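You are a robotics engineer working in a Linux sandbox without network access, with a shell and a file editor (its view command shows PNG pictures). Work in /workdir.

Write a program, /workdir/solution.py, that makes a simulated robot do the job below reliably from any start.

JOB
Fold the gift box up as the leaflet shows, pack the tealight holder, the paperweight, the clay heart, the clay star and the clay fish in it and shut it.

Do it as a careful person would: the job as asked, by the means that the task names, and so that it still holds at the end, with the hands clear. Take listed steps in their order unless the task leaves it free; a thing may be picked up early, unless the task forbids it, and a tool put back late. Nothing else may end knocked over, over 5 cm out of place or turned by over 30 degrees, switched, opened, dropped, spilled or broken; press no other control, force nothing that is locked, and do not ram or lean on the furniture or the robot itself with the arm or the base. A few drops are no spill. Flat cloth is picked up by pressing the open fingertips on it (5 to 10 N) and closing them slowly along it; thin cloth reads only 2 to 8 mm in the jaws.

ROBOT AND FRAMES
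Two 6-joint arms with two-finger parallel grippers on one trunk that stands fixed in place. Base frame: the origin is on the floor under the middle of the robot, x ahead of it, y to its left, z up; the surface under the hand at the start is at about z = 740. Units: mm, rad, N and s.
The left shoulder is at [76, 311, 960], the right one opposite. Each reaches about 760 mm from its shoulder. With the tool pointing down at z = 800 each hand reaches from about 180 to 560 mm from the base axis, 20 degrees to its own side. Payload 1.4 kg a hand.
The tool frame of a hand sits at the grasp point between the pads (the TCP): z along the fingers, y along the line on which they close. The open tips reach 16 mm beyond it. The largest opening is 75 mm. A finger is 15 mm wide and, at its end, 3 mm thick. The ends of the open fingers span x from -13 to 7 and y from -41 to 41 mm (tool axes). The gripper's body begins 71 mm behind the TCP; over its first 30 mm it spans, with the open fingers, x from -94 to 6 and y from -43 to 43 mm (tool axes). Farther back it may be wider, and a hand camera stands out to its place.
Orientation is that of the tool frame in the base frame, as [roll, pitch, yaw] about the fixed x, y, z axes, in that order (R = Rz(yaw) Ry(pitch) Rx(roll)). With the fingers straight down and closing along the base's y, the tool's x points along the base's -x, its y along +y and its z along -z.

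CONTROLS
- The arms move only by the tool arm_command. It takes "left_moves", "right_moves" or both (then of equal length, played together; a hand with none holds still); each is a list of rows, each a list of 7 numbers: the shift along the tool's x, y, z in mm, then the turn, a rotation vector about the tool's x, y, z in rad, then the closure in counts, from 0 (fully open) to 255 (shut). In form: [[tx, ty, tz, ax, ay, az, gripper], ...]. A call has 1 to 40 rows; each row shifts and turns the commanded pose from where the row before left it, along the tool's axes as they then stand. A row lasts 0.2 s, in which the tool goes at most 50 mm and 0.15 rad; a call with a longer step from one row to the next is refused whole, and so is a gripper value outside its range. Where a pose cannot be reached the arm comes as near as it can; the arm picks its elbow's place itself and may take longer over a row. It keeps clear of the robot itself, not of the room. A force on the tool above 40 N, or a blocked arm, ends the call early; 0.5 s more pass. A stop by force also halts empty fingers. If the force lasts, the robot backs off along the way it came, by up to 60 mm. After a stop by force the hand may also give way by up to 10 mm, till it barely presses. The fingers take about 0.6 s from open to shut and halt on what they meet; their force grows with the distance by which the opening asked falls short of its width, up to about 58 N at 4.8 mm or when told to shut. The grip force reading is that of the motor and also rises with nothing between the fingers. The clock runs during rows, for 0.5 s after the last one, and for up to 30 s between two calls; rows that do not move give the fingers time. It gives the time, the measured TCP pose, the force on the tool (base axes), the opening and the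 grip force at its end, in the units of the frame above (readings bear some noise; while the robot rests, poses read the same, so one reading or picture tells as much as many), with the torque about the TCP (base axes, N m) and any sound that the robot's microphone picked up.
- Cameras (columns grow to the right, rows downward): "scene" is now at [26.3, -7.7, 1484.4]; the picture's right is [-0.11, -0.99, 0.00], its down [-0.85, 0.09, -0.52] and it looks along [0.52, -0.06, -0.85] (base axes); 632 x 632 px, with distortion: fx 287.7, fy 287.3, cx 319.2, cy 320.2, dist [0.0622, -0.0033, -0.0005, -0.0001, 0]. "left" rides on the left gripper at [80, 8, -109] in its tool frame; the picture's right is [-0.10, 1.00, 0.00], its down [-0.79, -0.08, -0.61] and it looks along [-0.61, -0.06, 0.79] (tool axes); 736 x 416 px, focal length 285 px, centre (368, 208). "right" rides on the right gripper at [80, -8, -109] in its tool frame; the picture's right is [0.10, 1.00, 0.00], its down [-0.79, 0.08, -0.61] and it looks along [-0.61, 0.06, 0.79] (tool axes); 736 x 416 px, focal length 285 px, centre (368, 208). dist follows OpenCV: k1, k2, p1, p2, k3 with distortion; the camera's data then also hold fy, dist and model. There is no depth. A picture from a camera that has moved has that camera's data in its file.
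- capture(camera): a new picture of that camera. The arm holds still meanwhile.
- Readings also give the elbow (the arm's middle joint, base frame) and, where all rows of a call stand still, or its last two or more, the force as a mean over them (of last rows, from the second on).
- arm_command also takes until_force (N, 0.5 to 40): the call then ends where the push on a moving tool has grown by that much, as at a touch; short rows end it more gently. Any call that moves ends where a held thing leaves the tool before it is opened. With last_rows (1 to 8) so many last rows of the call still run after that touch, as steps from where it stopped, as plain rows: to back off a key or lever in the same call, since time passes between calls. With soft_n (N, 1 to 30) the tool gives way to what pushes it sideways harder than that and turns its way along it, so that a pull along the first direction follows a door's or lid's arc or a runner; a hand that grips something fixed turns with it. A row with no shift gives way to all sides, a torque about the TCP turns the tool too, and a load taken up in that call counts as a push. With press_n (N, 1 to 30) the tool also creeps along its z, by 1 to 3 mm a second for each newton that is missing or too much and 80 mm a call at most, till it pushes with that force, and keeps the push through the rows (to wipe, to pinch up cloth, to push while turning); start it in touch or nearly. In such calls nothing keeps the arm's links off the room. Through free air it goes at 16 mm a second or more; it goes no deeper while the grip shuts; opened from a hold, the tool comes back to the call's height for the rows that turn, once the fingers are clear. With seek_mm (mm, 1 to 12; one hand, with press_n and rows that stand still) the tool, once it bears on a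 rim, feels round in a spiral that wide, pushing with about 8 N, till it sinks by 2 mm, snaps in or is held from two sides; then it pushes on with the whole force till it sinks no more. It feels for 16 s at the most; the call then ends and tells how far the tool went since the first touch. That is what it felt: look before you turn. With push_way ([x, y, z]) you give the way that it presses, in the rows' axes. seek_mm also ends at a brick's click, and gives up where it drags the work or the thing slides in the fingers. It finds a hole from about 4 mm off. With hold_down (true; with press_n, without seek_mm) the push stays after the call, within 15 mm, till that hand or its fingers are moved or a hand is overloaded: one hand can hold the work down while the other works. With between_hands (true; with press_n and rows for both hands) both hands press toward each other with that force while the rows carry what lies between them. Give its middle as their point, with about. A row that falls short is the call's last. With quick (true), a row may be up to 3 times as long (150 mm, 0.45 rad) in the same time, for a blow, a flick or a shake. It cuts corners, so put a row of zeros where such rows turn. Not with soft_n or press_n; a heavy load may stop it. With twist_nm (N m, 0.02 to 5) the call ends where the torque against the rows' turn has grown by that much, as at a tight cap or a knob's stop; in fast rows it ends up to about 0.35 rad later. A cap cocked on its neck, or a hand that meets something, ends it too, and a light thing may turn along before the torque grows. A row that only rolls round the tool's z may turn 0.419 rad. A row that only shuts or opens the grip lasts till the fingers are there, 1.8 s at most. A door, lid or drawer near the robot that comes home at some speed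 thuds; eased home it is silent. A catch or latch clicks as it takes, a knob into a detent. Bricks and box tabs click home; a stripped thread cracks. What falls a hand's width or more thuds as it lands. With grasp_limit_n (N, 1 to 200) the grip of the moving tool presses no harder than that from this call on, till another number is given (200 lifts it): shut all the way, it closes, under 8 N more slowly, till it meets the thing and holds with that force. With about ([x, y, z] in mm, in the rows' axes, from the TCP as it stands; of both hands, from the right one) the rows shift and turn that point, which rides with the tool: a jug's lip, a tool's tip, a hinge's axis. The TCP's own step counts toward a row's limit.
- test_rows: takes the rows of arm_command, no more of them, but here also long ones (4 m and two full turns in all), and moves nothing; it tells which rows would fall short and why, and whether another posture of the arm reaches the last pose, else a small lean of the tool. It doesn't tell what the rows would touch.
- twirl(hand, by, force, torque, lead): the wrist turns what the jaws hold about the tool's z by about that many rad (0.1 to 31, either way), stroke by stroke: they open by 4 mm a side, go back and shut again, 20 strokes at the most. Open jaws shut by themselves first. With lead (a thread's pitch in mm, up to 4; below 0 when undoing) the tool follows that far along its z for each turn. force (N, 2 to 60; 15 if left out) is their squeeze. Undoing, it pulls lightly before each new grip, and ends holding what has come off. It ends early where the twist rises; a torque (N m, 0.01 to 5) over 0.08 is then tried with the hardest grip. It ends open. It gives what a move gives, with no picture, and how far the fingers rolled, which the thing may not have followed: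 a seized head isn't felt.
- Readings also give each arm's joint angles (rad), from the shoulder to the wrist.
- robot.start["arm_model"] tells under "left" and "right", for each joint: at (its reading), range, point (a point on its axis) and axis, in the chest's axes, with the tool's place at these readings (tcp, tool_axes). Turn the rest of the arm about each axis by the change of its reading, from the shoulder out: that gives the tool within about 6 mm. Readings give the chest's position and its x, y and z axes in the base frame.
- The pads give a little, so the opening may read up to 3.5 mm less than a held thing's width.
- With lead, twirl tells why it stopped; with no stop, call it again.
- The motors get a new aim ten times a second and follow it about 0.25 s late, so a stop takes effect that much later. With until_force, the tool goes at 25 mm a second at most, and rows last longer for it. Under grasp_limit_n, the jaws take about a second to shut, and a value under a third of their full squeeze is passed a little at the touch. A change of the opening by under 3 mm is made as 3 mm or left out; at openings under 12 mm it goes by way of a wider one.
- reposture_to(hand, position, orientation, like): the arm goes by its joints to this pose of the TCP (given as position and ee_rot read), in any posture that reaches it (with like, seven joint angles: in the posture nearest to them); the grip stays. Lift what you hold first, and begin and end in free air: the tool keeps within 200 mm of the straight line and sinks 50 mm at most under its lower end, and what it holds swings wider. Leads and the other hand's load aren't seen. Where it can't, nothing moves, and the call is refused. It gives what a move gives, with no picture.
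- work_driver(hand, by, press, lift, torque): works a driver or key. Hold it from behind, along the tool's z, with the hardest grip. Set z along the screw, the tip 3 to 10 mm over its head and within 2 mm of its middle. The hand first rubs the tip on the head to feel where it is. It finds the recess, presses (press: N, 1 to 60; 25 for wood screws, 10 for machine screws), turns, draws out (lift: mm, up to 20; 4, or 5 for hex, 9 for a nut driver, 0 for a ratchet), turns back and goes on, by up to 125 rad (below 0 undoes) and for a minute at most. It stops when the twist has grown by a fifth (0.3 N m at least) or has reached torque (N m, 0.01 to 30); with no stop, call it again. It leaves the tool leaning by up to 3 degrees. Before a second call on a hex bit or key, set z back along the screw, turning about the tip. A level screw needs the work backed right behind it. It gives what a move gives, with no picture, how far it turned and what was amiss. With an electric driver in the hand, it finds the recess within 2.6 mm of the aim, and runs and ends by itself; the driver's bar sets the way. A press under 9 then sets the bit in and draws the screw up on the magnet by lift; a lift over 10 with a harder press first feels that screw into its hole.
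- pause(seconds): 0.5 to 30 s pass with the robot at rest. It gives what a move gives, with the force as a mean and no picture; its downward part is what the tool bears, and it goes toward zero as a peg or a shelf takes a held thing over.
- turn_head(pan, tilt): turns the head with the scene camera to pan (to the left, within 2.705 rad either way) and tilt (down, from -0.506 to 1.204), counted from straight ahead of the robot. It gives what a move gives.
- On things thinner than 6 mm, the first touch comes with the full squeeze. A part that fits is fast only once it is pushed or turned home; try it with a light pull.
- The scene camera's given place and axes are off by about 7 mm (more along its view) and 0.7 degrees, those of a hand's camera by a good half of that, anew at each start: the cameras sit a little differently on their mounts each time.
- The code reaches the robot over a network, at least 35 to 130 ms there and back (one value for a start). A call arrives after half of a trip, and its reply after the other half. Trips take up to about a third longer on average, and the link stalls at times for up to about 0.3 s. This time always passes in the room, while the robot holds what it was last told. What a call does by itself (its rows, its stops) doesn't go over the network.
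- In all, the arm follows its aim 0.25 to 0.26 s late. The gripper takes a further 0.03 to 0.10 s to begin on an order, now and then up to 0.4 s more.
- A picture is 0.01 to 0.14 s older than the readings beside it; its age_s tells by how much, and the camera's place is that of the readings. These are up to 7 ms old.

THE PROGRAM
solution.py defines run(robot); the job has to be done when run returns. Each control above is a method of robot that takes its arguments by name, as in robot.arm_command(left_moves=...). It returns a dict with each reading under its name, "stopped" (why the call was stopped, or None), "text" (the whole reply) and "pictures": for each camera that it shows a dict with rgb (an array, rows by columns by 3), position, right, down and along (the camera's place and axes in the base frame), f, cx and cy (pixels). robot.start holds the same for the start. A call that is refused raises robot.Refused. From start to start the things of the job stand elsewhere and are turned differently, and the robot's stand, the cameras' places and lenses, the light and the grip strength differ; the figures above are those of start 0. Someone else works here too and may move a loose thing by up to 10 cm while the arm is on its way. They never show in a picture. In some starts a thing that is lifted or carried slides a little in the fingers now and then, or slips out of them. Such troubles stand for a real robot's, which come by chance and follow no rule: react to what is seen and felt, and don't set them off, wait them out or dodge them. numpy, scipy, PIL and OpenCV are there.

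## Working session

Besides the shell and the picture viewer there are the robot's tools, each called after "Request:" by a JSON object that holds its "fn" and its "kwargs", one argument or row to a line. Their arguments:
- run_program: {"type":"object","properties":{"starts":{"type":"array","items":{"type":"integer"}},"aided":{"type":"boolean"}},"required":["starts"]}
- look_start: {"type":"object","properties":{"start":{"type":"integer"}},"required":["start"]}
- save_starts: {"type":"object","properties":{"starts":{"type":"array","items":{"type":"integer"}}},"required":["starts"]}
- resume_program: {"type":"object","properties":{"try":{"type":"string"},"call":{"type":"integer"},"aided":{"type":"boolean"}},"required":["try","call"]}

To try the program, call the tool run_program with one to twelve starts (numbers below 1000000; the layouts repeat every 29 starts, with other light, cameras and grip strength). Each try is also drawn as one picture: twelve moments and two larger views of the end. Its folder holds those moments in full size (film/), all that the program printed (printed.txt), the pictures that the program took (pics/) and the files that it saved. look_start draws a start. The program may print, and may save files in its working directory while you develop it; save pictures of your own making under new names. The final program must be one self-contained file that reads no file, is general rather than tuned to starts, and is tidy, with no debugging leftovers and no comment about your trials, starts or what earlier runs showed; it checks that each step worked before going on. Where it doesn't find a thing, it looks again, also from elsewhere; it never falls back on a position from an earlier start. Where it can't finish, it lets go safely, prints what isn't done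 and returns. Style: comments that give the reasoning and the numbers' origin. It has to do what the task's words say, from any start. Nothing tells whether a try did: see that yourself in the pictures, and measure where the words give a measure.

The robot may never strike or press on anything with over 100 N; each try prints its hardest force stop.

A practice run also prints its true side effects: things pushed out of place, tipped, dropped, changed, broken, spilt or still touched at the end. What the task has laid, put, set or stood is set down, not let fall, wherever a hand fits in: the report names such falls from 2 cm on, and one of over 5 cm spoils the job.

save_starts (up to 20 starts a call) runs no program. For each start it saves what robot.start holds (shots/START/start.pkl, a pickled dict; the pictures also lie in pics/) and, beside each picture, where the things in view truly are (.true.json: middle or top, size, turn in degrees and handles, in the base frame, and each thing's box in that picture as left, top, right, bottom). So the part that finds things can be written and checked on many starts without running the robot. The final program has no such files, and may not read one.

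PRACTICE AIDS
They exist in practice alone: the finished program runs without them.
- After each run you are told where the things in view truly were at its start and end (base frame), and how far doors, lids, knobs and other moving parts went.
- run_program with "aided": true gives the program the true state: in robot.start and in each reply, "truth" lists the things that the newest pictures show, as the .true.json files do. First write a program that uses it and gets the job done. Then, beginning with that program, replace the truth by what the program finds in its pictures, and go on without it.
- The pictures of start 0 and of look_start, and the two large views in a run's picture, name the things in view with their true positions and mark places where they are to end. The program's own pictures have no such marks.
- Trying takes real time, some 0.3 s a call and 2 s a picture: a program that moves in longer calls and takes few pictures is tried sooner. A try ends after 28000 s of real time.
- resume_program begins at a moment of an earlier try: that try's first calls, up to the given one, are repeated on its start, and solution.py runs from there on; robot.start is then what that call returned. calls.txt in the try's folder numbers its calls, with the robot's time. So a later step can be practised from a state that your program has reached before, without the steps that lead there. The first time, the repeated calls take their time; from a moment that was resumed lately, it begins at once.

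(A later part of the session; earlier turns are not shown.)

```bash
cd /workdir; cat src/5fold.py
```

```text
# ------------------------------------------------------------------ the folds

# A crease that has given takes about this moment (N mm) to fold on, and springs back to
# six tenths of the angle at which it was held. So a wall that is to stand goes to 150 degrees.
MOMENT = 190.0
HOLD = 21.0          # N on the card; with the joints' friction, much more would read as an overload
MIDWAY = 10.0        # the y at which both hands reach their ears
FRONT = np.array([0, 1.0, 0])
LID = -LID_END - TOP_Y


def hold_for(name):
    """Where (best first) and with what force the other hand holds the card while a panel is pushed inward:
    in line with that push, lest the box spin, and a little against it."""
    out = PANELS[name].out
    spots = [(-out[0] * x, y) for y in ((-250, -265, -280) if name == "near wing" else (-195, -170)) for x in (15, 35)] if "wing" in name \
        else [(-out[0] * x, y) for y in (-25, -55) for x in (25, 45, 65)] if "side" in name \
        else [(x, -160 if name == "flap" else -45) for x in (0, -30, 30)]
    return spots, HOLD * (.28 * out - UP)


def landing(aim):
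    """Aims that touch down before they press; a hand that arrives with its full push would strike."""
    return [aim._replace(push=aim.push * newtons / norm(aim.push[:3])) for newtons in (0, 0, .7, 1.5, 3)] + [aim]


class Folder(Packer):
    def press_plan(self, arm, spots, force, beside, poses=(), folds={}):
        """A Plan to press the card down at one of the spots (best first) with the shut fingers, in the stance that
        keeps farthest from the other hand's Aims `beside`; also once the box has slid to `poses` or has those `folds`."""
        things, best = np.vstack([self.obstacles(), self.card_balls(folds)]), Plan(-99, -99, arm, None)
        others, commands = (self.swept(self.other(arm), beside, wound) for wound in (False, True))
        for (rank, spot), facing, (lean_x, lean_y) in product(enumerate(spots), (180, 150, 210, 120, 240), (
                (0, 10), (0, 25), (0, 35), (-18, 20), (18, 20), (-15, 33), (-30, 10))):
            aim = self.put(stance(facing, lean_x, lean_y * arm.side), np.r_[spot, CARD], force=force)
            joints = arm.solve(aim.pose)[0]
            aim = arm.lasting(aim, joints)
            aims = [aim] + [self.slid(aim, pose) for pose in poses]
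            wound, balls = arm.wound(joints, aim.push), arm.balls(joints, 0)
            # A wrist that is wound up far makes the fingertip wander, and takes from the push.
            dislike = 25 * np.abs(wound - joints)[3:].sum() + 30 * (1 - norm(aim.push[:3]) / norm(force)) + rank
            # The robot keeps its own arms apart by their commands, which lead the hands.
            margin = min(30, apart(balls, others), apart(arm.balls(wound, 0), commands) - 4, 3 * apart(balls, things),
                         3 * (balls[:, 2] - balls[:, 3] - TABLE + 10).min(), *(3 * self.table.inside(carry(a.pose, TIP)) - 20 for a in aims))
            if margin - dislike > best.score:
                margin = min(margin, 2 * self.margin(arm, aims))
                best = max(best, Plan(margin, margin - dislike, arm, aim), key=lambda plan: plan.score)
        return best

    def slid(self, aim, pose):
        motion = pose @ inv(self.box)
        return Aim(motion @ aim.pose, aim.opening, (aim.push.reshape(2, 3) @ motion[:3, :3].T).ravel())

    def press(self, arm, aim):
        self.move(arm, landing(aim), 9)

    def slide(self, goal):
        """Slides the blank to a pose. The fingertips grip the card only a little better than the table does,
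        so they turn it only when they press far apart: on its very ends, as long as those lie flat."""
        self.clear_table(goal)
        start, holds = self.box, {}
        for arm, end, flat, folded in ((self.right, "flap", -320, -235), (self.left, "top", 168, 30)):
            y = folded if end in self.pinched or self.angles[end] + self.angles[PANELS[end].parent] > 10 else flat
            margin, _, _, holds[arm] = self.press_plan(arm, [(x, y) for x in (0, -30, 30, 60)], -12 * UP, list(holds.values()), [goal])
            if margin < 2:
                raise Trouble(f"the {arm.name} hand has no room to slide the box")
        self.travel_together({arm: raised(aim, 10) for arm, aim in holds.items()})
        self.check_box()
        self.play({arm: self.track(arm, landing(aim), 9) for arm, aim in holds.items()})
        ways = {arm: self.slid(aim, goal).pose[:3, 3] - aim.pose[:3, 3] for arm, aim in holds.items()}
        # The table's friction takes about 5 N of each hand.
        pulls = {arm: way * min(1 / 3, 5 / (norm(way) + 1e-9)) for arm, way in ways.items()}
        shares = np.linspace(0, 1, int(max(map(norm, ways.values())) / 7) + 3)
        self.play({arm: [pushing(self.slid(aim, between(start, goal, share)), pulls[arm]) for share in shares] for arm, aim in holds.items()})
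        holds, self.box = {arm: self.slid(aim, goal) for arm, aim in holds.items()}, goal
        for _ in range(3):
            for arm in holds if _ == 2 else (): note(self, "slid", arm, holds[arm], pulls[arm])  # DEV
            pulls = {arm: arm.make_up(pulls[arm], aim, 8, np.diag([1, 1, 0])) for arm, aim in holds.items()}
            self.play({arm: self.track(arm, pushing(aim, pulls[arm]), 5) for arm, aim in holds.items()})
        self.play({arm: self.track(arm, Aim(arm.pose, 0, aim.push), 9) for arm, aim in holds.items()})
        for arm in holds:
            self.let_go(arm)

    def choose(self, planner, spots=(), force=-HOLD * UP, folds={}):
        """The planner's best Plan, and the Plan by which the other hand presses on one of the spots meanwhile."""
        plans = [max(planner(), key=lambda plan: plan.score - 100 * (plan.margin < 3))]
        if spots and plans[0].margin >= 3:
            _, _, arm, parts = plans[0]
            plans.append(self.press_plan(self.other(arm), spots, force, sum(parts, []), folds=folds))
        return min(plan.margin for plan in plans), plans

    def place_for(self, places, *task):
        """The first of the places (x, y) at which a task has 11 mm to spare, or else the best; and its margin."""
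        here, options = self.box, [(-99, 0, self.box)]
        for x, y in places:
            self.box = on_table(x, y, 0)
            if self.table.inside([x, y]) > 45 and self.table.off_leaflet(as_balls(carry(self.box, rims(self.angles)), 0)) > 3:
                options.append((self.choose(*task)[0], -len(options), self.box))
                if options[-1][0] >= 11:
                    break
        self.box = here
        return max(options)[::-2]

    def centre(self):
        """Slides the blank square and midway between the arms. It lies as near as its near side allows,
        because its far side is at the end of their reach."""
        goal = self.place_for([(x, MIDWAY) for x in range(367, 500, 5)], lambda: self.pinch_plans("near side"))[0]
        for _ in range(3):
            if np.abs(carry(inv(goal) @ self.box, OUTLINE) - OUTLINE).max() < 10:
                return
            self.attempt(lambda: self.slide(goal))

    def begin(self, *task):
        """Brings the working hand to the start of a task, and has the other hand hold the card down.
        Where the hands have little room, the box is first slid to a better place."""
        for slides in range(4):
            self.clear_table()
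            margin, (plan, *holds) = self.choose(*task)
            log("  plan", plan.arm.name, round(plan.margin, 1), round(plan.score, 1), plan.parts[0][0].pose[:3, 2], *[(round(h.margin), h.parts and carry(inv(self.box) @ h.parts.pose, TIP)) for h in holds])  # DEV
            if margin >= (7 if slides < 2 else 3) or slides == 3:
                break
            goal, better = self.place_for([(self.box[0, 3] + way * dx, MIDWAY + dy) for dy in (0, -35, 35)
                                           for dx in (0, 12, 24, 36, 50, 65, 80) for way in (-1, 1)][1:], *task)
            if better < max(3, margin + 3):
                break
            self.attempt(lambda: self.slide(goal))
        if margin < 3:
            raise Trouble("the hands have no room for the next fold")
        self.travel_together({plan.arm: plan.parts[0][0], **{hold.arm: raised(hold.parts, 10) for hold in holds}})
        self.check_box()
        for hold in holds:
            self.press(hold.arm, hold.parts)
            note(self, "hold", hold.arm, hold.parts, hold.arm.force)  # DEV
        return plan.arm, self.other(plan.arm), plan.parts

    # A flat panel offers nothing to get under. One fingertip slides along the table up to its edge, the other
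    # comes down inside its crease, and the hand nips and tips over that one. This leaves the edge some mm up.

    def pinch_plans(self, name, dip=7):
        """`dip` is how many degrees the hand first tips toward the nipping finger; the card's thickness makes 3."""
        hinge, out = PANELS[name].hinge * [1, 1, 0], PANELS[name].out
        spindle, inset = np.cross(out, UP), 13
        # The wall top and the inner wall are pinched together, at the tab; they share the bend, so they tip farther.
        nip, top = (58 + inset, 26) if name == "top" else (length_of(name) + inset, 20)
        # The jaws close only so far that a standing finger that slides stays inside the crease.
        shut = nip - inset + 2
        if "side" in name:
            arm, stances = self.left, [(along, stance(90, 0, lean), (abs(lean - 10) + along / 4) / 4) for lean, along in (
                (10, 20), (0, 45), (10, 45), (20, 65), (30, 65), (-15, 45), (-25, 45))]
        elif name == "near wing":
            arm, stances = self.left, [(along, stance(90, 0, lean), (lean - 20 + along / 3) / 4) for lean in (20, 26, 32) for along in (0, 25)]
        elif name == "far wing":
            arm, stances = self.right, [(0, stance(270, 0, lean), abs(lean + 10) / 4) for lean in (-10, 0, -20, 15)]
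        else:
            arm = self.left if name == "top" else self.right
            stances = [(-46 * (name == "top"), stance(180, lean), abs(lean) / 4) for lean in (0, -12, 12)]
        for along, axes, dislike in stances:
            anchor = hinge + along * np.abs(spindle) - inset * out + CARD * UP

            def aim(tilt, press, push, opening=nip, off=0):
                """The arm pushes inward, as the standing finger alone would not hold against the nip."""
                tipped = turn(np.radians(tilt) * spindle) @ axes
                if tilt < -3:
                    return self.put(tipped, anchor + (nip + off) * out - CARD * UP, nip, out, -press * UP - push * out)
                return self.put(tipped, anchor, nip, -out, -press * UP - push * out)._replace(opening=opening)

            meet = [aim(-dip, press, push, off=9) for press, push in ((0, 0), (2, 0))] \
                + [aim(-dip, press, push) for press, push in ((2, 3), (2, 8), (9, 3))]
            stand = [aim(tilt, press, push) for tilt, press, push in (
                (-dip, 8, 5), (-dip, 7, 7), (-dip, 7, 9), (-2.5, 7, 9), (-1.5, 9, 9), (-.5, 11, 10), (.5, 14, 10), (1, 16, 10))]
            tip = [aim(tilt, 16, 10, shut) for tilt in [2] * 5 + [*np.linspace(3, top, 13)] + [top] * 5]
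            ease = [arm.lasting(aim(top, 15, push, shut)) if push == 2 else aim(top, 15, push, shut) for push in (8, 6, 4, 2, 2)]
            leave = [aim(top, 12, 0, OPEN), aim(top, 12, 0, OPEN), aim(top / 2, 4, 0, OPEN)]
            plan = self.rate(arm, [[raised(meet[0], 14)] + meet, stand + tip + ease, leave], dislike)
            # The standing finger needs the table under it.
            yield plan._replace(margin=min(plan.margin, self.table.inside(carry(self.box, anchor)) - 5))

    def pinch(self, name, dip):
        arm, holder, (meet, nip, leave) = self.begin(lambda: self.pinch_plans(name, dip), *hold_for(name))
        self.move(arm, meet[1:], 5)
        note(self, "met", arm, meet[-1], tilt=True)  # DEV
        # All in one call, which must not end while the arm pushes inward so hard.
        self.play({arm: nip}, grasp_limit_n=10)
        note(self, "tipped", arm, nip[-1], tilt=True)  # DEV
        self.wait(3)
        note(self, "waited", arm, nip[-1], tilt=True)  # DEV
        held = arm.squeeze > 3
        self.move(arm, leave, 9)
        self.let_go(arm)
        self.let_go(holder)
        if not held:
            raise Trouble(f"the edge of the {name} slipped out of the pinch")
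        self.pinched.add(name)

    def arc_plans(self, name, angle):
        """A finger's flat inner face gets under the raised edge and folds the panel over.
        The finger must not overhang the panel, or it would press the edge down."""
        panel, length = PANELS[name], length_of(name)
        out, rest = panel.out, max(self.angles[name], 8)
        # A side takes more at the end, where its ears meet the walls.
        forces = [6, 5, 4.3, 4.3, 6, 7] if "side" in name else [5.5, 4.5, 3.8, 3.9, 4, 4]
        if "side" in name:
            arm, hinge = self.left, panel.hinge + [0, 20, 0]
            stances = [(stance(90, outward * out[0], lean), abs(outward - 4) / 3 + abs(lean - 22) / 3)
                       for outward in (4, 0, 10) for lean in (22, 12, 30)]
        elif "wing" in name:
            arm, hinge = self.left if name == "near wing" else self.right, panel.hinge + [0, 15, 0]
            stances = [(stance(180 - 90 * arm.side, outward * out[0], lean * arm.side), (15 - outward) / 4 + abs(lean - 26) / 3)
                       for outward in (15, 9, 4) for lean in (29, 22, 12)]
        else:
            arm, hinge = self.right, panel.hinge
            stances = [(stance(180, lean_x, -5), abs(lean_x) / 3) for lean_x in (0, -15, 12)]
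        for axes, dislike in stances:
            def aim(x, z, opening, push=(0, 0, 0)):
                return self.put(axes, hinge + x * out + z * UP, opening, out, push)

            lift, fold, radius = [aim(length + 7, 25, OPEN), aim(length + 7, 0, OPEN)], [], length - 13
            bite = min(length * np.sin(np.radians(rest)), 11)
            lift.append(aim(length * np.cos(np.radians(rest)), 0, OPEN, -3 * out))
            for a in np.radians(np.arange(rest, 42, 5)):
                lift.append(aim(length * np.cos(a), length * np.sin(a) - bite, OPEN, -7 * out))
            for a in np.arange(angle, max(44, rest), -3)[::-1]:
                c, s = np.cos(np.radians(a)), np.sin(np.radians(a))
                force = np.interp(a, [50, 75, 90, 130, 140, 150], forces) * np.clip((a - rest) / 35, .2, 1)
                opening = np.interp(a, [40, 80], [OPEN, 34])
                if a < 90:
                    fold.append(aim(length * c + s, length * s - 14, opening, force * (.5 * c * UP - out)))
                else:
                    fold.append(aim(radius * c + s, radius * s - c, opening, force * (c * UP - s * out)))
            end = length * np.cos(np.radians(.55 * angle)) + 10
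            yield self.rate(arm, [lift, fold, [aim(min(-12, end - 26), length - 8, 34), aim(end, length - 5, 34), aim(end, length + 25, 34)]], dislike)

    def follow(self, arm, holder, aims, out):
        """Pushes a panel through close-set Aims. The aim keeps a little ahead of where the fingertip has got to,
        and the push grows or eases by how it keeps up. An aim far ahead would draw it down toward the crease."""
        def tip(pose, opening):
            return carry(pose, tip_of(pose[:3, :3], out, opening))

        across, held = np.outer(out, out) + np.outer(UP, UP), carry(holder.pose, TIP)
        tips, at, gain, aside, stuck = np.array([tip(aim.pose, aim.opening) for aim in aims]), 0, 1.0, np.zeros(3), 0
        while at < len(aims) - 2 and stuck < 6:
            ahead = min(at + 4, len(aims) - 1)
            # The holding finger tells how far the box has slid.
            slid = (carry(holder.pose, TIP) - held) @ out * out
            aim = Aim(frame(origin=slid) @ aims[ahead].pose, aims[ahead].opening, gain * aims[at + 1].push)
            self.move(arm, pushing(aim, aside), 8)
            misses = (tips + slid - tip(arm.pose, arm.gap)) @ across
            now = norm(misses, axis=1).argmin()
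            log(f"    follow {len(aims) - 1 - now} gain {gain:.2f} miss {misses[now] @ self.box[:3, :3]} slid {slid @ out:.1f}", changes(self))  # DEV
            gain = np.clip(gain + .05 * (ahead - now - 1), .6, 1.5)
            aside = np.clip(aside + .12 * misses[now], -2.5, 2.5)
            at, stuck = max(at, now), 0 if now > at else stuck + 1

    def arc(self, name, angle, dwell):
        arm, holder, (lift, fold, leave) = self.begin(lambda: self.arc_plans(name, angle), *hold_for(name))
        self.pinched.discard(name)
        self.move(arm, lift[1:], 10)
        self.follow(arm, holder, fold, self.box[:3, :3] @ PANELS[name].out)
        self.wait(dwell)
        note(self, "dwelt", arm, fold[-1])  # DEV
        self.move(arm, leave, 14)
        self.let_go(holder)

    def lift_edge(self, name):
        """Pinches a panel unless its edge is up. An edge that slips out late has taken enough of a set."""
        loose = ("top", "inner") if name == "top" else (name,)
        for dip in (7, 9, 5, 7, 9, 5):
            if name in self.pinched or sum(self.angles[panel] for panel in loose) > 25:
                return
            self.attempt(lambda: self.pinch(name, dip), [{}] if name == "top" else [{name: a} for a in (0, 8, 16, 26, 40)])
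            if name != "top" and self.angles[name] > 6:
                self.pinched.add(name)
        if name not in self.pinched:
            raise Trouble(f"the edge of the {name} does not come up")

    def achieve(self, goal, done, action, guesses, edge=None):
        """Repeats an action until the picture shows its goal."""
        for attempt in range(5):
            if edge:
                self.lift_edge(edge)
            self.attempt(lambda: action(attempt), guesses)
            if done(attempt):
                return
        raise Trouble(f"could not {goal}")

    def fold_up(self, name, angle, enough):
        """Folds a side, a wing or the flap. A crease sets further the longer it is held."""
        self.achieve(f"fold the {name} up", lambda attempt: self.angles[name] > enough - 2 * attempt,
                     lambda attempt: self.arc(name, angle, (14 if "side" in name else 5) + 4 * attempt),
                     [{name: a} for a in range(0, 111, 5)], name)

    def ear_plans(self, arm, ear, angle):
        """The jaws take an ear flat and the hand rolls about its crease."""
        panel, rest, start = PANELS[ear], self.angles[PANELS[ear].parent], self.angles[ear]
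        upright = panel_pose(ear, {ear: 0, panel.parent: 90})[:3, :3]
        for facing, lean in ((0, 22), (0, 10), (180, 0), (180, -15)):
            grip = stance(90 * panel.out[1] + facing, 0, lean * panel.out[1])

            def aim(a, opening, side=85, twist=None):
                axes = panel_pose(ear, {ear: a if twist is None else twist, panel.parent: 85})[:3, :3] @ upright.T @ grip
                tip = carry(panel_pose(ear, {ear: a, panel.parent: side}), panel.hinge + 38 * panel.out + 2 * PANELS[panel.parent].out)
                return Aim(self.box @ frame(axes, tip - axes @ TIP), opening)

            # Coming in already turned ahead saves the wrist some of its roll.
            for ahead in (0, 15, 30):
                astride = aim(start, 50, rest, start + ahead)
                take = [raised(astride, 45), astride, aim(start, 25, (rest + 85) / 2, start + ahead), aim(start + ahead, 0)]
                roll = [aim(a, 0) for a in np.linspace(start + ahead, angle, 13)]
                leave = [aim(a, 0) for a in np.linspace(angle, 90, 4)] + [aim(88, 30), aim(88, 30, rest), raised(aim(88, 30, rest), 45)]
                yield self.rate(arm, [take, roll, leave], .15 * ahead)

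    def fold_ear(self, ear):
        """An ear that stays out would stand edge-on against its wall as that rises."""
        front = "front" in ear

        def action(attempt):
            arm, holder, (take, roll, leave) = self.begin(
                lambda: self.ear_plans(self.left if front else self.right, ear, 148 + 4 * attempt if front else 162),
                [(0, -200), (0, -160)] if front else [(0, 112), (0, 70)])
            self.move(arm, take[1:] + take[-1:] * 4, 12, grasp_limit_n=30)
            self.move(arm, roll, 10)
            self.wait(5 + 3 * attempt)
            note(self, "dwelt", arm, roll[-1])  # DEV
            self.move(arm, leave, 12)
            self.let_go(holder)

        side = PANELS[ear].parent
        self.achieve(f"fold the {ear} in", lambda attempt: self.angles[ear] > (68 if front else 76) - 2 * attempt, action,
                     [{ear: a, side: self.angles[side]} for a in range(-15, 111, 5)])

    # The double front wall: its top crease is folded over while the wall still lies flat, the wall is
    # hoisted by the inner wall that then stands, and one hand rolls both in until the tabs click.

    @staticmethod
    def inner_wall(angle, reach):
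        return underside("inner", reach, -5, top=angle - min(angle / 2, 8), inner=min(angle / 2, 8))

    def prise_plans(self):
        """Of two creases so close together, one takes all the bend. A push along the card favours the inner one,
        so a slanting finger gets under the edge and lifts it squarely."""
        length, finger = length_of("inner"), about("x", -45)[:, 2]
        for lean_x in (0, -12, 12):
            def aim(place, push=(0, 0, 0)):
                return self.put(stance(180, 0, 45) @ about("y", lean_x), place, 28, FRONT, push)

            foot, lift = np.array([-5, INNER_EDGE, 2]), []
            under = [aim(foot + 10 * FRONT + 35 * UP), aim(foot + 8 * FRONT), aim(foot + 8 * FRONT, -3 * UP),
                     aim(foot - 10 * FRONT, -2 * FRONT - 3 * UP), aim(foot - 12 * FRONT, -2 * FRONT)]
            for angle in (22, 30, 38, 46, 56, 66, 76):
                # The edge rides on the finger's face until the card is as steep as that.
                point, onward, inward = self.inner_wall(angle, length)
                lift.append(aim(point - 16 * (finger if angle < 45 else onward), MOMENT / 45 * min(1, (angle - 10) / 20) * inward))
            leave = [aim(self.inner_wall(angle, length - 16)[0]) for angle in (76, 55, 35)]
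            yield self.rate(self.left, [under, lift, leave + [Aim(leave[-1].pose @ frame(origin=[0, 0, -35]), 28)]], abs(lean_x) / 3)

    def prise_top(self):
        arm, holder, (under, lift, leave) = self.begin(self.prise_plans, [(x, 108) for x in (-15, -5, -25)])
        self.pinched.discard("top")
        self.move(arm, under[1:], 10)
        note(self, "under", arm, under[-1])  # DEV
        self.steer(arm, lift, 3, self.box[:3, 0])
        self.wait(3)
        self.move(arm, leave, 14)
        self.let_go(holder)

    def crease_plans(self):
        length, rest = length_of("inner"), self.angles["top"] + self.angles["inner"]
        for lean_x in (0, -15, 12):
            def aim(place, push=(0, 0, 0)):
                return self.put(stance(180, lean_x, 28), place + TIP_THICK * FRONT, force=push)

            fold, finger = [], about("x", -19)[:, 2]      # the finger's face is 9 degrees steeper than the hand
            for angle in np.linspace(min(rest, 50), 155, 9):
                point, onward, inward = self.inner_wall(angle, length)
                # While the card overhangs, a level push leaves the front wall lying.
                way = inward if angle > 90 else unit(inward - FRONT)
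                fold.append(aim(point - 15 * (finger if angle < 71 else onward), MOMENT / (length - 15 * (angle > 71)) * np.clip((angle - rest) / 35, 0, 1) * way))
            behind = Aim(frame(origin=12 * self.box[:3, 1]) @ fold[0].pose, 0)
            leave = [aim(self.inner_wall(a, length - 15)[0]) for a in np.linspace(155, 70, 4)] + [aim(self.inner_wall(70, length + 25)[0] + 5 * FRONT)]
            yield self.rate(self.left, [[raised(behind, 30), behind], fold, leave], abs(lean_x) / 3)

    def crease_top(self):
        arm, holder, (behind, fold, leave) = self.begin(self.crease_plans, *hold_for("top"))
        self.move(arm, behind[1], 12)
        self.steer(arm, fold, 3.5, self.box[:3, 0])
        self.wait(4)
        note(self, "dwelt", arm, fold[-1])  # DEV
        self.move(arm, leave, 14)
        self.let_go(holder)

    def hoist_plans(self):
        for lean_x in (0, -15, 12):
            def aim(front, slope, opening, push=0):
                pose = panel_pose("inner", {"front": front, "top": slope - front - 10, "inner": 10})
                axes = about("x", slope - 90) @ stance(180, lean_x)
                tip = carry(pose, [-6, INNER_EDGE - 24, CARD / 2])
                inward = self.box[:3, :3] @ underside("front", 0, front=front)[2]
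                return Aim(self.box @ frame(axes, tip - axes @ TIP), opening, np.r_[push * inward, 0, 0, 0])

            take = [raised(aim(0, 90, 60), 40), aim(0, 90, 60), aim(0, 90, 30)] + [aim(0, 90, 0)] * 4
            hoist = [aim(a, 90 + .6 * a, 0, 3.5) for a in np.linspace(8, 46, 5)]
            drop = [aim(25, 115, 0), aim(25, 115, 40), aim(25, 115, 40), raised(aim(25, 115, 40), 40)]
            yield self.rate(self.left, [take, hoist, drop], abs(lean_x) / 3)

    def hoist_front(self):
        arm, holder, (take, hoist, drop) = self.begin(self.hoist_plans, *hold_for("top"))
        self.move(arm, take[1:], 12, grasp_limit_n=30)
        self.move(arm, hoist, 8)
        self.wait(5)
        note(self, "dwelt", arm, hoist[-1])  # DEV
        self.move(arm, drop, 12)
        self.let_go(holder)

    def roll_plans(self):
        def aim(y, z, lean, opening, push=(0, 0, 0), press=0):
            """The outer fingertip at (y, z) pushes the wall; the inner one presses the inner wall down."""
            axes = stance(180, 0, lean)
            aim = self.put(axes, np.array([-6, y, z]), opening, FRONT, push)
            return aim._replace(push=aim.push + self.put(axes, 0, opening, -FRONT, -press * UP).push)

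        rise = []
        for angle in (30, 45, 62, 76, 88):
            # The wall's edge first rides on the finger's face; from 62 degrees on the fingertip pushes.
            reach = 51 if angle < 62 else 35
            point, _, inward = underside("front", reach, front=angle)
            point = point - (angle < 62) * 16 * about("x", -28)[:, 2]
            rise.append(aim(point[1], point[2], 28, OPEN, np.interp(angle, [30, 55], [60, 170]) / reach * inward))
        # The jaws close over the inner wall's end, come upright and go down; low down they snap the tabs home.
        roll = [aim(88, z, lean, opening, -push * FRONT, press) for z, lean, opening, push, press in (
            (36, 40, OPEN, 4, 0), (36, 40, 48, 4, 0), (36, 30, 48, 3.5, 1), (36, 21, 48, 2, 4), (36, 11, 44, 1, 5.5),
            (32, 2, 42, 1.5, 5), (25, 0, 38, 1, 7), (16, 0, 33, 1, 7), (6, 0, 33, 1, 6), (6, 0, 33, 2, 2))]
        snap = [aim(88, 6, 0, max(gap, 10), -2 * FRONT)._replace(opening=gap) for gap in (28, 24, 20, 16, 12, 8, 0) for _ in range(3)]
        leave = [Aim(snap[-1].pose, 35)] * 4 + [raised(Aim(snap[-1].pose, opening), height) for opening, height in ((35, 30), (60, 80))]
        yield self.rate(self.left, [[aim(165, 70, 28, OPEN), aim(148, 7, 28, OPEN)], rise, roll, snap, leave])

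    def roll_front(self):
        arm, holder, (under, rise, roll, snap, leave) = self.begin(self.roll_plans, *hold_for("top"))
        self.move(arm, under[1:], 14)
        self.steer(arm, rise, 2.5, self.box[:3, 0])
        self.steer(arm, roll, 4, self.box[:3, 0], 5)
        self.move(arm, snap, 5)
        note(self, "snap", arm, snap[-1])  # DEV
        self.move(arm, leave, 12)
        self.let_go(holder)

    def fold_front(self):
        def latched():
            return self.angles["front"] > 76 and self.angles["top"] + self.angles["inner"] > 135

        loose = [{"front": front, "top": top, "inner": inner} for front in (0, 12, 24, 36, 50, 62) for top in (0, 20, 35, 50, 65, 80, 95)
                 for inner in (10, 45)[:1 + (top > 60)]] + [{"front": 89.5, "top": 88, "inner": 91}]
        for _ in range(10):
            bent = self.angles["top"] + self.angles["inner"]
            if bent < 28:
                self.lift_edge("top")
            self.attempt(self.prise_top if bent < 28 else self.crease_top if bent < 70
                         else self.hoist_front if self.angles["front"] < 13 else self.roll_front, loose)
            if latched():
                # The tabs square the box up.
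                self.angles.update({name: 89.6 for name in PANELS if "side" in name or "front" in name}, top=88, inner=91)
                return
        raise Trouble("the front wall's tabs do not click home")
```

```bash
cd /workdir; cat src/6lid.py src/7main.py src/dev.py; cat src/mk.sh dev/s dev/o; cat tmp/off.py; cat dev/x3.py
```

```text
# -------------------------------------------------------------------- the lid

class Job(Folder):
    def __init__(self, robot):
        super().__init__(robot)
        self.pinched = set()

    def touch(self, axes, place, force=(0, 0, 0), opening=0.0):
        """The Aim that has the point between the fingertips at a place."""
        return pushing(Aim(self.box @ frame(axes, place - axes @ TIP), opening), self.box[:3, :3] @ force)

    def lid_push(self, first, last):
        """Aims that come from behind and push the lid on; the angles are those of back wall and lid together."""
        axes, lid = stance(180, -15, -40), min(self.angles["lid"], first)

        def aim(total, off=0):
            back = min(total - lid, 90)
            if total < 58:
                # The lid still overhangs, so its end rides on the finger's side.
                point, _, inward = underside("lid", LID, back=back, lid=total - back)
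                point, reach = point + 24 * axes[:, 2] - 6 * axes[:, 1], LID
            else:
                # The fingertip moves toward the crease to leave the lid's end to the other hand.
                reach = np.interp(total, [95, 125], [140, 100])
                point, _, inward = underside("lid", reach, back=back, lid=total - back)
                point = point - 1.5 * inward
            return self.touch(axes, point - off * FRONT, (off == 0) * MOMENT / reach * inward)

        return [aim(first, 60), aim(first, 25)], [aim(total) for total in np.linspace(first, last, int((last - first) / 9) + 2)]

    def back_plans(self):
        """The jaws take the flap flat and hoist the lid by it; then the fingertips can push from behind."""
        def aim(back, flap, opening, off=0):
            point, onward, inward = underside("flap", 20, back=back, flap=flap)
            axes = about("x", 90 - back - max(flap, 60)) @ stance(180, -25)
            return self.touch(axes, point + CARD / 2 * inward + off * onward, opening=opening)

        rest = self.angles["flap"]
        take = [aim(0, rest, 50, 45), aim(0, rest, 50), aim(0, rest, 25)] + [aim(0, 60, 0)] * 4
        hoist = [aim(back, 60, 0) for back in np.linspace(6, 50, 8)]
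        drop = [aim(24, 60, 0), aim(24, 60, 50), aim(24, 60, 50), aim(24, 60, 50, 45)]
        near, push = self.lid_push(max(17, self.angles["back"] + self.angles["lid"]), 108)
        leave = [Aim(aim.pose, 0) for aim in sum(self.lid_push(55, 108), [])[::-1]]
        plan = self.rate(self.right, [near] * (self.angles["back"] > 12) + [take, hoist, drop, near, push, leave])
        # Once the lid is up, the box cannot be slid any more; so there has to be room to shut it, too.
        yield plan._replace(margin=min(plan.margin, self.rate(self.right, self.lid_push(108, 140)).margin, self.choose(self.tuck_plans)[0]))

    def raise_back(self, attempt):
        # The left hand holds the floor down at the three spots that are farthest from the items.
        items = np.vstack([item_balls(item) for item in self.items.values()])
        spots = sorted(product(range(-45, 46, 15), range(-10, 41, 10)),
                       key=lambda spot: -min(22, apart(as_balls([carry(self.box, [*spot, 13])], 0), items)) + norm(np.subtract(spot, (0, 30))) / 20)
        arm, holder, (*_, take, hoist, drop, near, push, leave) = self.begin(self.back_plans, spots[:3], -14 * UP, {"back": 90, "lid": 20})
        if self.angles["back"] <= 12:
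            self.move(arm, take[1:], 12, grasp_limit_n=30)
            self.move(arm, hoist, 12)
            self.wait(3)
            self.move(arm, drop, 14)
            self.angles.update(back=14, lid=4)
            self.travel(arm, near[0])
        self.move(arm, near[1:], 14)
        self.move(arm, push, 10)
        self.wait(3)
        note(self, "pushed", arm, push[-1])  # DEV
        self.move(arm, leave, 20)
        self.angles.update(back=42, lid=6)
        self.let_go(holder)

    def straddle(self, lean, lid, flap, off=0.0):
        """The Aim that has one fingertip on the flap, with the push that both creases take, and the
        other just over the lid, so that the lid cannot slip up and away."""
        reach = 27
        upper, _, down = underside("lid", LID - 20, back=90, lid=lid)
        lower, onward, inward = underside("flap", reach, back=90, lid=lid, flap=flap)
        upper = upper - np.interp(flap, [50, 90], [9, 4]) * down
        axes = stance(180, 0, np.degrees(np.arctan2(upper[2] - lower[2], lower[1] - upper[1]))) @ about("y", lean)
        push = MOMENT / reach * np.clip((flap - 35) / 55, 0, .9)
        drag = (MOMENT - push * (reach + LID * np.cos(np.radians(flap)))) / (LID * np.sin(np.radians(flap)))
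        return self.put(axes, lower - off * axes[:, 2], norm(lower - upper), FRONT, (off == 0) * (push * inward + drag * onward))

    def tuck_plans(self, bend=103):
        """The left hand's part in shutting the lid. From 97 degrees on, the flap's edge clears the front wall;
        bent much farther, the flap would lose the spring that holds the lid shut."""
        flap, steep, top = np.clip(self.angles["flap"], 40, 70), stance(180, 0, 45), np.array([0, 80.5, 54])
        # High up, the hand reaches far only with its wrist leaning toward the robot.
        for lean in (0, -12, -24):
            def flush(lid, lean_y, opening, force):
                point, _, inward = underside("lid", LID - 24, back=90, lid=lid)
                return self.put(stance(180, 0, lean_y) @ about("y", lean), point, opening, -FRONT, force * inward)

            hover = self.straddle(lean, 48, flap, 25)
            hold = [self.touch(steep, top + 12 * UP), self.touch(steep, top, -14 * UP)]
            rise = [self.touch(steep, top + 5 * UP), self.touch(steep, top + [0, 45, 20]),
                    self.touch(stance(180, lean, 25), top + [0, 60, 120], opening=hover.opening), hover]
            meet = [self.straddle(lean, 48, flap), self.straddle(lean, 56, flap + 8)]
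            tuck = [self.straddle(lean, lid, angle) for lid, angle in (
                (59, max(62, flap + 12)), (61, 78), (63, 90), (65, bend - 3), (68, bend), (71, bend), (74, bend), (78, bend - 2))]
            home = [flush(78, 28, 45, 3), flush(79, 18, 60, 3), flush(80, 8, OPEN, 3.5), flush(86, 8, OPEN, 3.5), flush(90, 8, OPEN, 3.5)]
            yield self.rate(self.left, [hold, rise[:3], rise[3:], meet, tuck, home], abs(lean) / 3)

    def shut_lid(self, attempt):
        """The right hand pushes the lid over while the left holds the front wall. The left then takes the lid
        over by its flap, and the right backs the box up while the flap is bent in behind the front wall."""
        left, right = self.left, self.right
        hold, rise, hover, meet, tuck, home = self.choose(lambda: self.tuck_plans(103 + 3 * attempt))[1][0].parts
        near, push = self.lid_push(max(50, self.angles["back"] + self.angles["lid"]), 140)
        self.travel_together({left: hold[0], right: near[0]})
        self.check_box()
        self.press(left, hold[1])
        self.move(right, near[1:], 14)
        self.move(right, push, 10)
        note(self, "pushed", right, push[-1])  # DEV
        self.move(left, rise + hover, 16)
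        self.move(left, meet, 7)
        note(self, "met", left, meet[-1])  # DEV
        planned, behind, wall = self.box, stance(180, -15, -40), np.array([0, -90, 47.])
        backing = self.touch(behind, wall)
        self.move(right, [self.touch(behind, np.array(place)) for place in ([0, -60, 135.], [0, -115, 90.], wall - 25 * FRONT)]
                  + [pushing(backing, 1.5 * self.box[:3, 1])], 14)

        def backed(aim, step):
            """The right hand meets the left one's push, and tells where the box has got to."""
            push = max(1, -aim.push[:3] @ self.box[:3, 1])
            self.play({left: self.track(left, aim, step), right: self.track(right, pushing(backing, push * self.box[:3, 1]), step)})
            self.box = self.box @ frame(origin=(carry(inv(self.box) @ right.pose, TIP)[1] - wall[1]) * FRONT)

        def followed(aim):
            return aim._replace(pose=self.box @ inv(planned) @ aim.pose)

        extra = np.zeros(3)
        for aim in tuck:
            backed(pushing(followed(aim), extra), 4)
            extra = left.make_up(extra, followed(aim), 3, np.diag([0, 1, 1]))
            note(self, "tuck", left, followed(aim), extra)  # DEV
        backed(Aim(left.aim, left.opening, .7 * home[0].push), 6)
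        self.move(left, [followed(aim) for aim in home[:-1]], 5)
        self.steer(left, [followed(home[-1])] * 2, 3, self.box[:3, 0], 5)
        self.wait(3)
        self.angles.update(back=88, lid=92, flap=88)
        self.let_go(left)
        self.move(right, self.touch(behind, wall + [0, -25, 20]), 10)

    def shut(self):
        ajar = [{"back": back, "lid": lid, "flap": flap} for back, lid in (
            (0, 0), (14, 4), (28, 5), (42, 6), (48, 20), (48, 34), (52, 48), (70, 55), (85, 65), (88, 78)) for flap in (40, 55, 70)]
        guesses = ajar[9:] + [{"back": 88, "lid": 92, "flap": 88}]
        self.achieve("fold the back wall up", lambda attempt: self.angles["back"] + self.angles["lid"] > 35, self.raise_back, ajar[:15])
        self.achieve("shut the lid", lambda attempt: self.angles["back"] > 80 and self.angles["back"] + self.angles["lid"] > 174,
                     self.shut_lid, guesses)

    def steps(self):
        """The leaflet's steps in their order. The items go in before the back wall comes up, as the lid
        would then stand in their way."""
        steps = [("find the blank", self.survey)]
        steps += [(f"find the {arm.name} arm's errors", partial(self.calibrate, arm)) for arm in self.arms.values()]
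        steps += [("look at the blank", self.look), ("slide the blank into reach", self.centre)]
        steps += [(f"fold the {name} up", partial(self.fold_up, name, 150, 76)) for name in ("near side", "far side")]
        steps += [(f"fold the {side} {end} ear in", partial(self.fold_ear, f"{side} {end} ear"))
                  for end in ("front", "back") for side in ("near", "far")]
        steps += [("roll the front wall", self.fold_front)]
        # The wings lean in, so that they find their way; the flap stays springy, so that it holds the lid shut.
        steps += [(f"fold the {name} up", partial(self.fold_up, name, angle, enough))
                  for name, angle, enough in (("far wing", 158, 88), ("near wing", 158, 86), ("flap", 95, 35))]
        steps += [(f"pack the {name}", partial(self.pack, name)) for name in ITEMS]
        return steps + [("shut the box", self.shut)]


def run(robot):
    job = Job(robot)
    steps = job.steps()
    for index, (name, step) in enumerate(steps):
        try:
            step()
        except (Trouble, robot.Refused) as trouble:
            job.retreat()
            print(f"Gave up: {trouble}. Not done: " + "; ".join(name for name, _ in steps[index:]) + ".")
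            return
    print("The box is folded, packed and shut.")


import pickle, glob, os, builtins, time, traceback
np.set_printoptions(precision=1, suppress=True, linewidth=170)
LOG = []
def log(*a):
    with open('out.txt', 'a') as f: builtins.print(*a, file=f)
LONG = {'right side': 'near side', 'left side': 'far side', 'right front ear': 'near front ear', 'left front ear': 'far front ear', 'right back ear': 'near back ear', 'left back ear': 'far back ear', 'front wall': 'front', 'wall top': 'top', 'inner wall': 'inner', 'back wall': 'back', 'lid': 'lid', 'lid flap': 'flap', 'right lid wing': 'near wing', 'left lid wing': 'far wing'}
def print(*a): pass
def ab(n): return ''.join(w[0] for w in n.split()) if ' ' in n else n
def th_of(reply): return {t['name']: t for t in reply.get('truth', [])}
def ang(reply): return {LONG[k[9:]]: t['now'] for k, t in th_of(reply).items() if 'now' in t}
def keep(j, camera, reply):
    j.shot = reply
    LOG.append((camera, dict(box=j.box, angles=dict(j.angles), cam=j.scene_camera, state={a.name: (a.pose @ a.mount) for a in j.arms.values()}), reply))
def true_box(j, reply):
    b = th_of(reply).get('gift box')
    if not b: return ''
    if not hasattr(j, 'off'): j.off = j.box[:2, 3] - b['centre'][:2]
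    return f"err {j.box[:2, 3] - j.off - b['centre'][:2]} {(np.degrees(yaw_of(j.box)) - b['yaw']) % 360 - 180:.1f}" + (f" tilt {b['tilt']}" if b['tilt'] else '')
def true_item(j, name):
    t = th_of(j.shot).get(name)
    return t and hasattr(j, 'off') and f"err {j.items[name].middle[:2] - j.off - t['centre'][:2]}"
def seen(j, loose, misfit):
    A = ang(j.shot)
    log(f" look {j.reply['time']:.0f} box {j.box[:2, 3]} {np.degrees(yaw_of(j.box)):.1f}", true_box(j, j.shot), f"fit {misfit:.3f}", *[f"{ab(n)}={j.angles[n]:.0f}({A.get(n, '')})" for n in loose], 'no:' + ','.join(n[-5:] for n in ITEMS if n not in j.items) if len(j.items) < 5 else '')
def changes(j):
    A = ang(j.reply); old = getattr(j, 'last_ang', {}); j.last_ang = {**old, **A}
    return ' '.join(f"{ab(n)}={v}" for n, v in A.items() if abs(v - old.get(n, 0)) > 1.5)
def note(j, what, arm, aim, extra=None, tilt=False):
    A = ang(j.reply); old = getattr(j, 'last_ang', {}); j.last_ang = {**old, **A}
    miss = arm.miss(aim) @ j.box[:3, :3]
    if what == 'hover' and norm(miss) < 6: return
    log(f"    {what} {arm.name[0]} miss {miss}", '' if extra is None else f"x {extra @ j.box[:3, :3]}", f"gap {arm.gap} {arm.squeeze}", f"tilt {np.degrees(turn_of(aim.pose[:3, :3] @ arm.pose[:3, :3].T)) @ j.box[:3, :3]}" if tilt else '', *[f"{ab(n)}={v}" for n, v in A.items() if abs(v - old.get(n, 0)) > 1.5], true_box(j, j.reply) if what in ('tuck', 'dwelt', 'met', 'pushed', 'snap') else '')
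class Counting:
    def __init__(s, robot): s.r = robot; s.n = 0; s.start = robot.start; s.Refused = robot.Refused
    def __getattr__(s, k):
        f = getattr(s.r, k)
        def g(*a, **kw):
            s.n += 1; return f(*a, **kw)
        return g
def mark(j, index):
    d = {k: v for k, v in j.__dict__.items() if k not in ('robot', 'reply', 'shot', 'left', 'right', 'arms', 'parked', 'table', 'items')}
    d.update(items={n: tuple(i) for n, i in j.items.items()}, arms={n: a.__dict__ for n, a in j.arms.items()}, parked=[a.name for a in j.parked], table=j.table and j.table.__dict__, calls=j.robot.n)
    pickle.dump(d, open(f'state_{index}.pkl', 'wb'))
def load(j, run, index):
    d = pickle.load(open(glob.glob(f'/workdir/runs/{run}*/state_{index}.pkl')[0], 'rb'))
    for n, a in d.pop('arms').items(): j.arms[n].__dict__.update(a)
    j.items = {n: Item(*i) for n, i in d.pop('items').items()}
    j.parked = {j.arms[n] for n in d.pop('parked')}; j.table = Table.__new__(Table); j.table.__dict__.update(d.pop('table')); j.table.__dict__.setdefault('leaflet', on_table(600, 143, 0)); j.table.__dict__.setdefault('half_width', 212); j.robot.n = d.pop('calls'); j.__dict__.update(d)
def run(robot):
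    j = Job(Counting(robot)); steps = j.steps(); t0 = time.time()
    if FROM: load(j, *FROM)
    try:
        for index, (name, step) in list(enumerate(steps))[FROM[1] if FROM else 0:UPTO]:
            mark(j, index); log(f"== {index} {name} (call {j.robot.n}, {j.reply['time']:.0f} s, real {time.time() - t0:.0f}, near {getattr(j, 'nearest', 0):.0f})"); j.nearest = 999
            step()
        mark(j, index + 1); log(f"== DONE call {j.robot.n} real {time.time() - t0:.0f}")
    except Exception as e:
        log('== FAILED', repr(e) if isinstance(e, Trouble) else traceback.format_exc()[-900:])
    pickle.dump(LOG, open('log.pkl', 'wb'))
#!/bin/bash
# mk.sh [UPTO [RUN INDEX]]  dev build (EXP=file appends an experiment);   mk.sh final  -> clean solution.py
cd /workdir/src
if [ "$1" = final ]; then cat [1-7]*.py | grep -v '# DEV' > ../solution.py; exit; fi
{ cat [1-6]*.py dev.py; echo "UPTO = ${1:-None}"; [ -n "$2" ] && echo "FROM = ('$2', $3)" || echo "FROM = None"; [ -n "$EXP" ] && cat ../$EXP; } > ../solution.py
exit 0
#!/usr/bin/env python
"""s RUN: one summary per start"""
import sys, glob, re
for d in sorted(glob.glob(f'/workdir/runs/{sys.argv[1]}*'), key=lambda d: int(d.split('start')[1])):
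    try: L = open(d + '/out.txt').read().split('\n')
    except OSError: print(d, 'no log'); continue
    out, step, looks, times = [], None, {}, ''
    for l in L:
        m = re.match(r'== (\d+) .*call (\d+), (\d+) s, real (\d+), near (-?\d+)', l)
        if m:
            if int(m[5]) < 0: out.append(f'{step}:near{m[5]}')
            step = int(m[1]); looks[step] = 0; times = f'{m[3]}s/{m[4]}r'
        elif l.startswith(' look'):
            looks[step] += 1
            e = re.search(r'err \[ *(-?[\d.]+) +(-?[\d.]+) *\] (-?[\d.]+)', l)
            if e and (max(abs(float(e[1])), abs(float(e[2]))) > 3 or abs(float(e[3])) > 2.5): out.append(f'{step}:err{e[1]},{e[2]},{e[3]}')
        elif l.startswith('TROUBLE'): out.append(f'{step}:T[{l[8:48]}]')
        elif '!! miss' in l: out.append(f'{step}:miss')
        elif 'thud' in l: out.append(f'{step}:thud')
        elif 'left the tool' in l: out.append(f'{step}:left')
        elif l.startswith('== '): out.append(l[3:130])
    o = []
    for x in out:
        if o and o[-1][0] == x: o[-1][1] += 1
        else: o.append([x, 1])
    usual = {3: 1, 4: 1, 5: 2, 6: 2, 11: 5, 12: 2, 13: 2, 14: 2, 20: 2}
    print(d.split('_')[-1], times, 'looks', ' '.join(f'{k}:{v}' for k, v in looks.items() if k > 2 and v != usual.get(k, 1)), '|', ' '.join(x + (f'x{n}' if n > 1 else '') for x, n in o[:14] + o[14:][-1:]))
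#!/bin/bash
# o [RUN]: dev log of the last (or given) run
if [ -n "$1" ]; then d=$(ls -d /workdir/runs/$1* | tail -1); else d=$(ls -d /workdir/runs/* | tail -1); fi; date +%H:%M; cat $d/out.txt; tail -8 $d/printed.txt
"""helpers: a Job rebuilt offline from a state file"""
import pickle, glob, sys
src = ''.join(open(f).read() for f in sorted(glob.glob('/workdir/src/[1-6]*.py'))) + open('/workdir/src/dev.py').read().replace('def print(*a): pass','')
exec(compile(src,'sol','exec'))
def log(*a): print(*a)
class R0:
    class Refused(Exception): pass
    def __init__(s): s.start=pickle.load(open(sorted(glob.glob('/workdir/shots/*/start.pkl'))[0],'rb')); s.n=0
def job(run,index):
    j=Job(R0()); load(j,run,index); return j
def lead(arm,aim):
    q=arm.solve(aim.pose,None,aim.push)[0]; w=arm.wound(q,aim.push)-q; sh=norm(arm.lasting(aim).push)/(norm(aim.push)+1e-9); a,b=arm.chain(q)[0],arm.chain(q+w)[0]
    return f"dist {norm(a[:3,3]-b[:3,3]):.0f} ang {norm(turn_of(inv(a)@b)):.2f} share {sh:.2f} lead {np.round(w*100)} q {np.round(q*10)}"
def _steps(j):
    S = Job.real_steps(j)
    def rakes():
        for n in ITEMS:
            for _ in range(2):
                if n in j.items and min(norm((j.items[n].middle - a.points[0])[:2]) for a in j.arms.values()) > 665:
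                    j.attempt(lambda: j.rake(n)); log('  now', n in j.items and j.items[n].middle)
    return S[:7] + S[12:15] + [('top', lambda: j.lift_edge('top')), ('rakes', rakes)]
Job.real_steps = Job.steps; Job.steps = _steps
```

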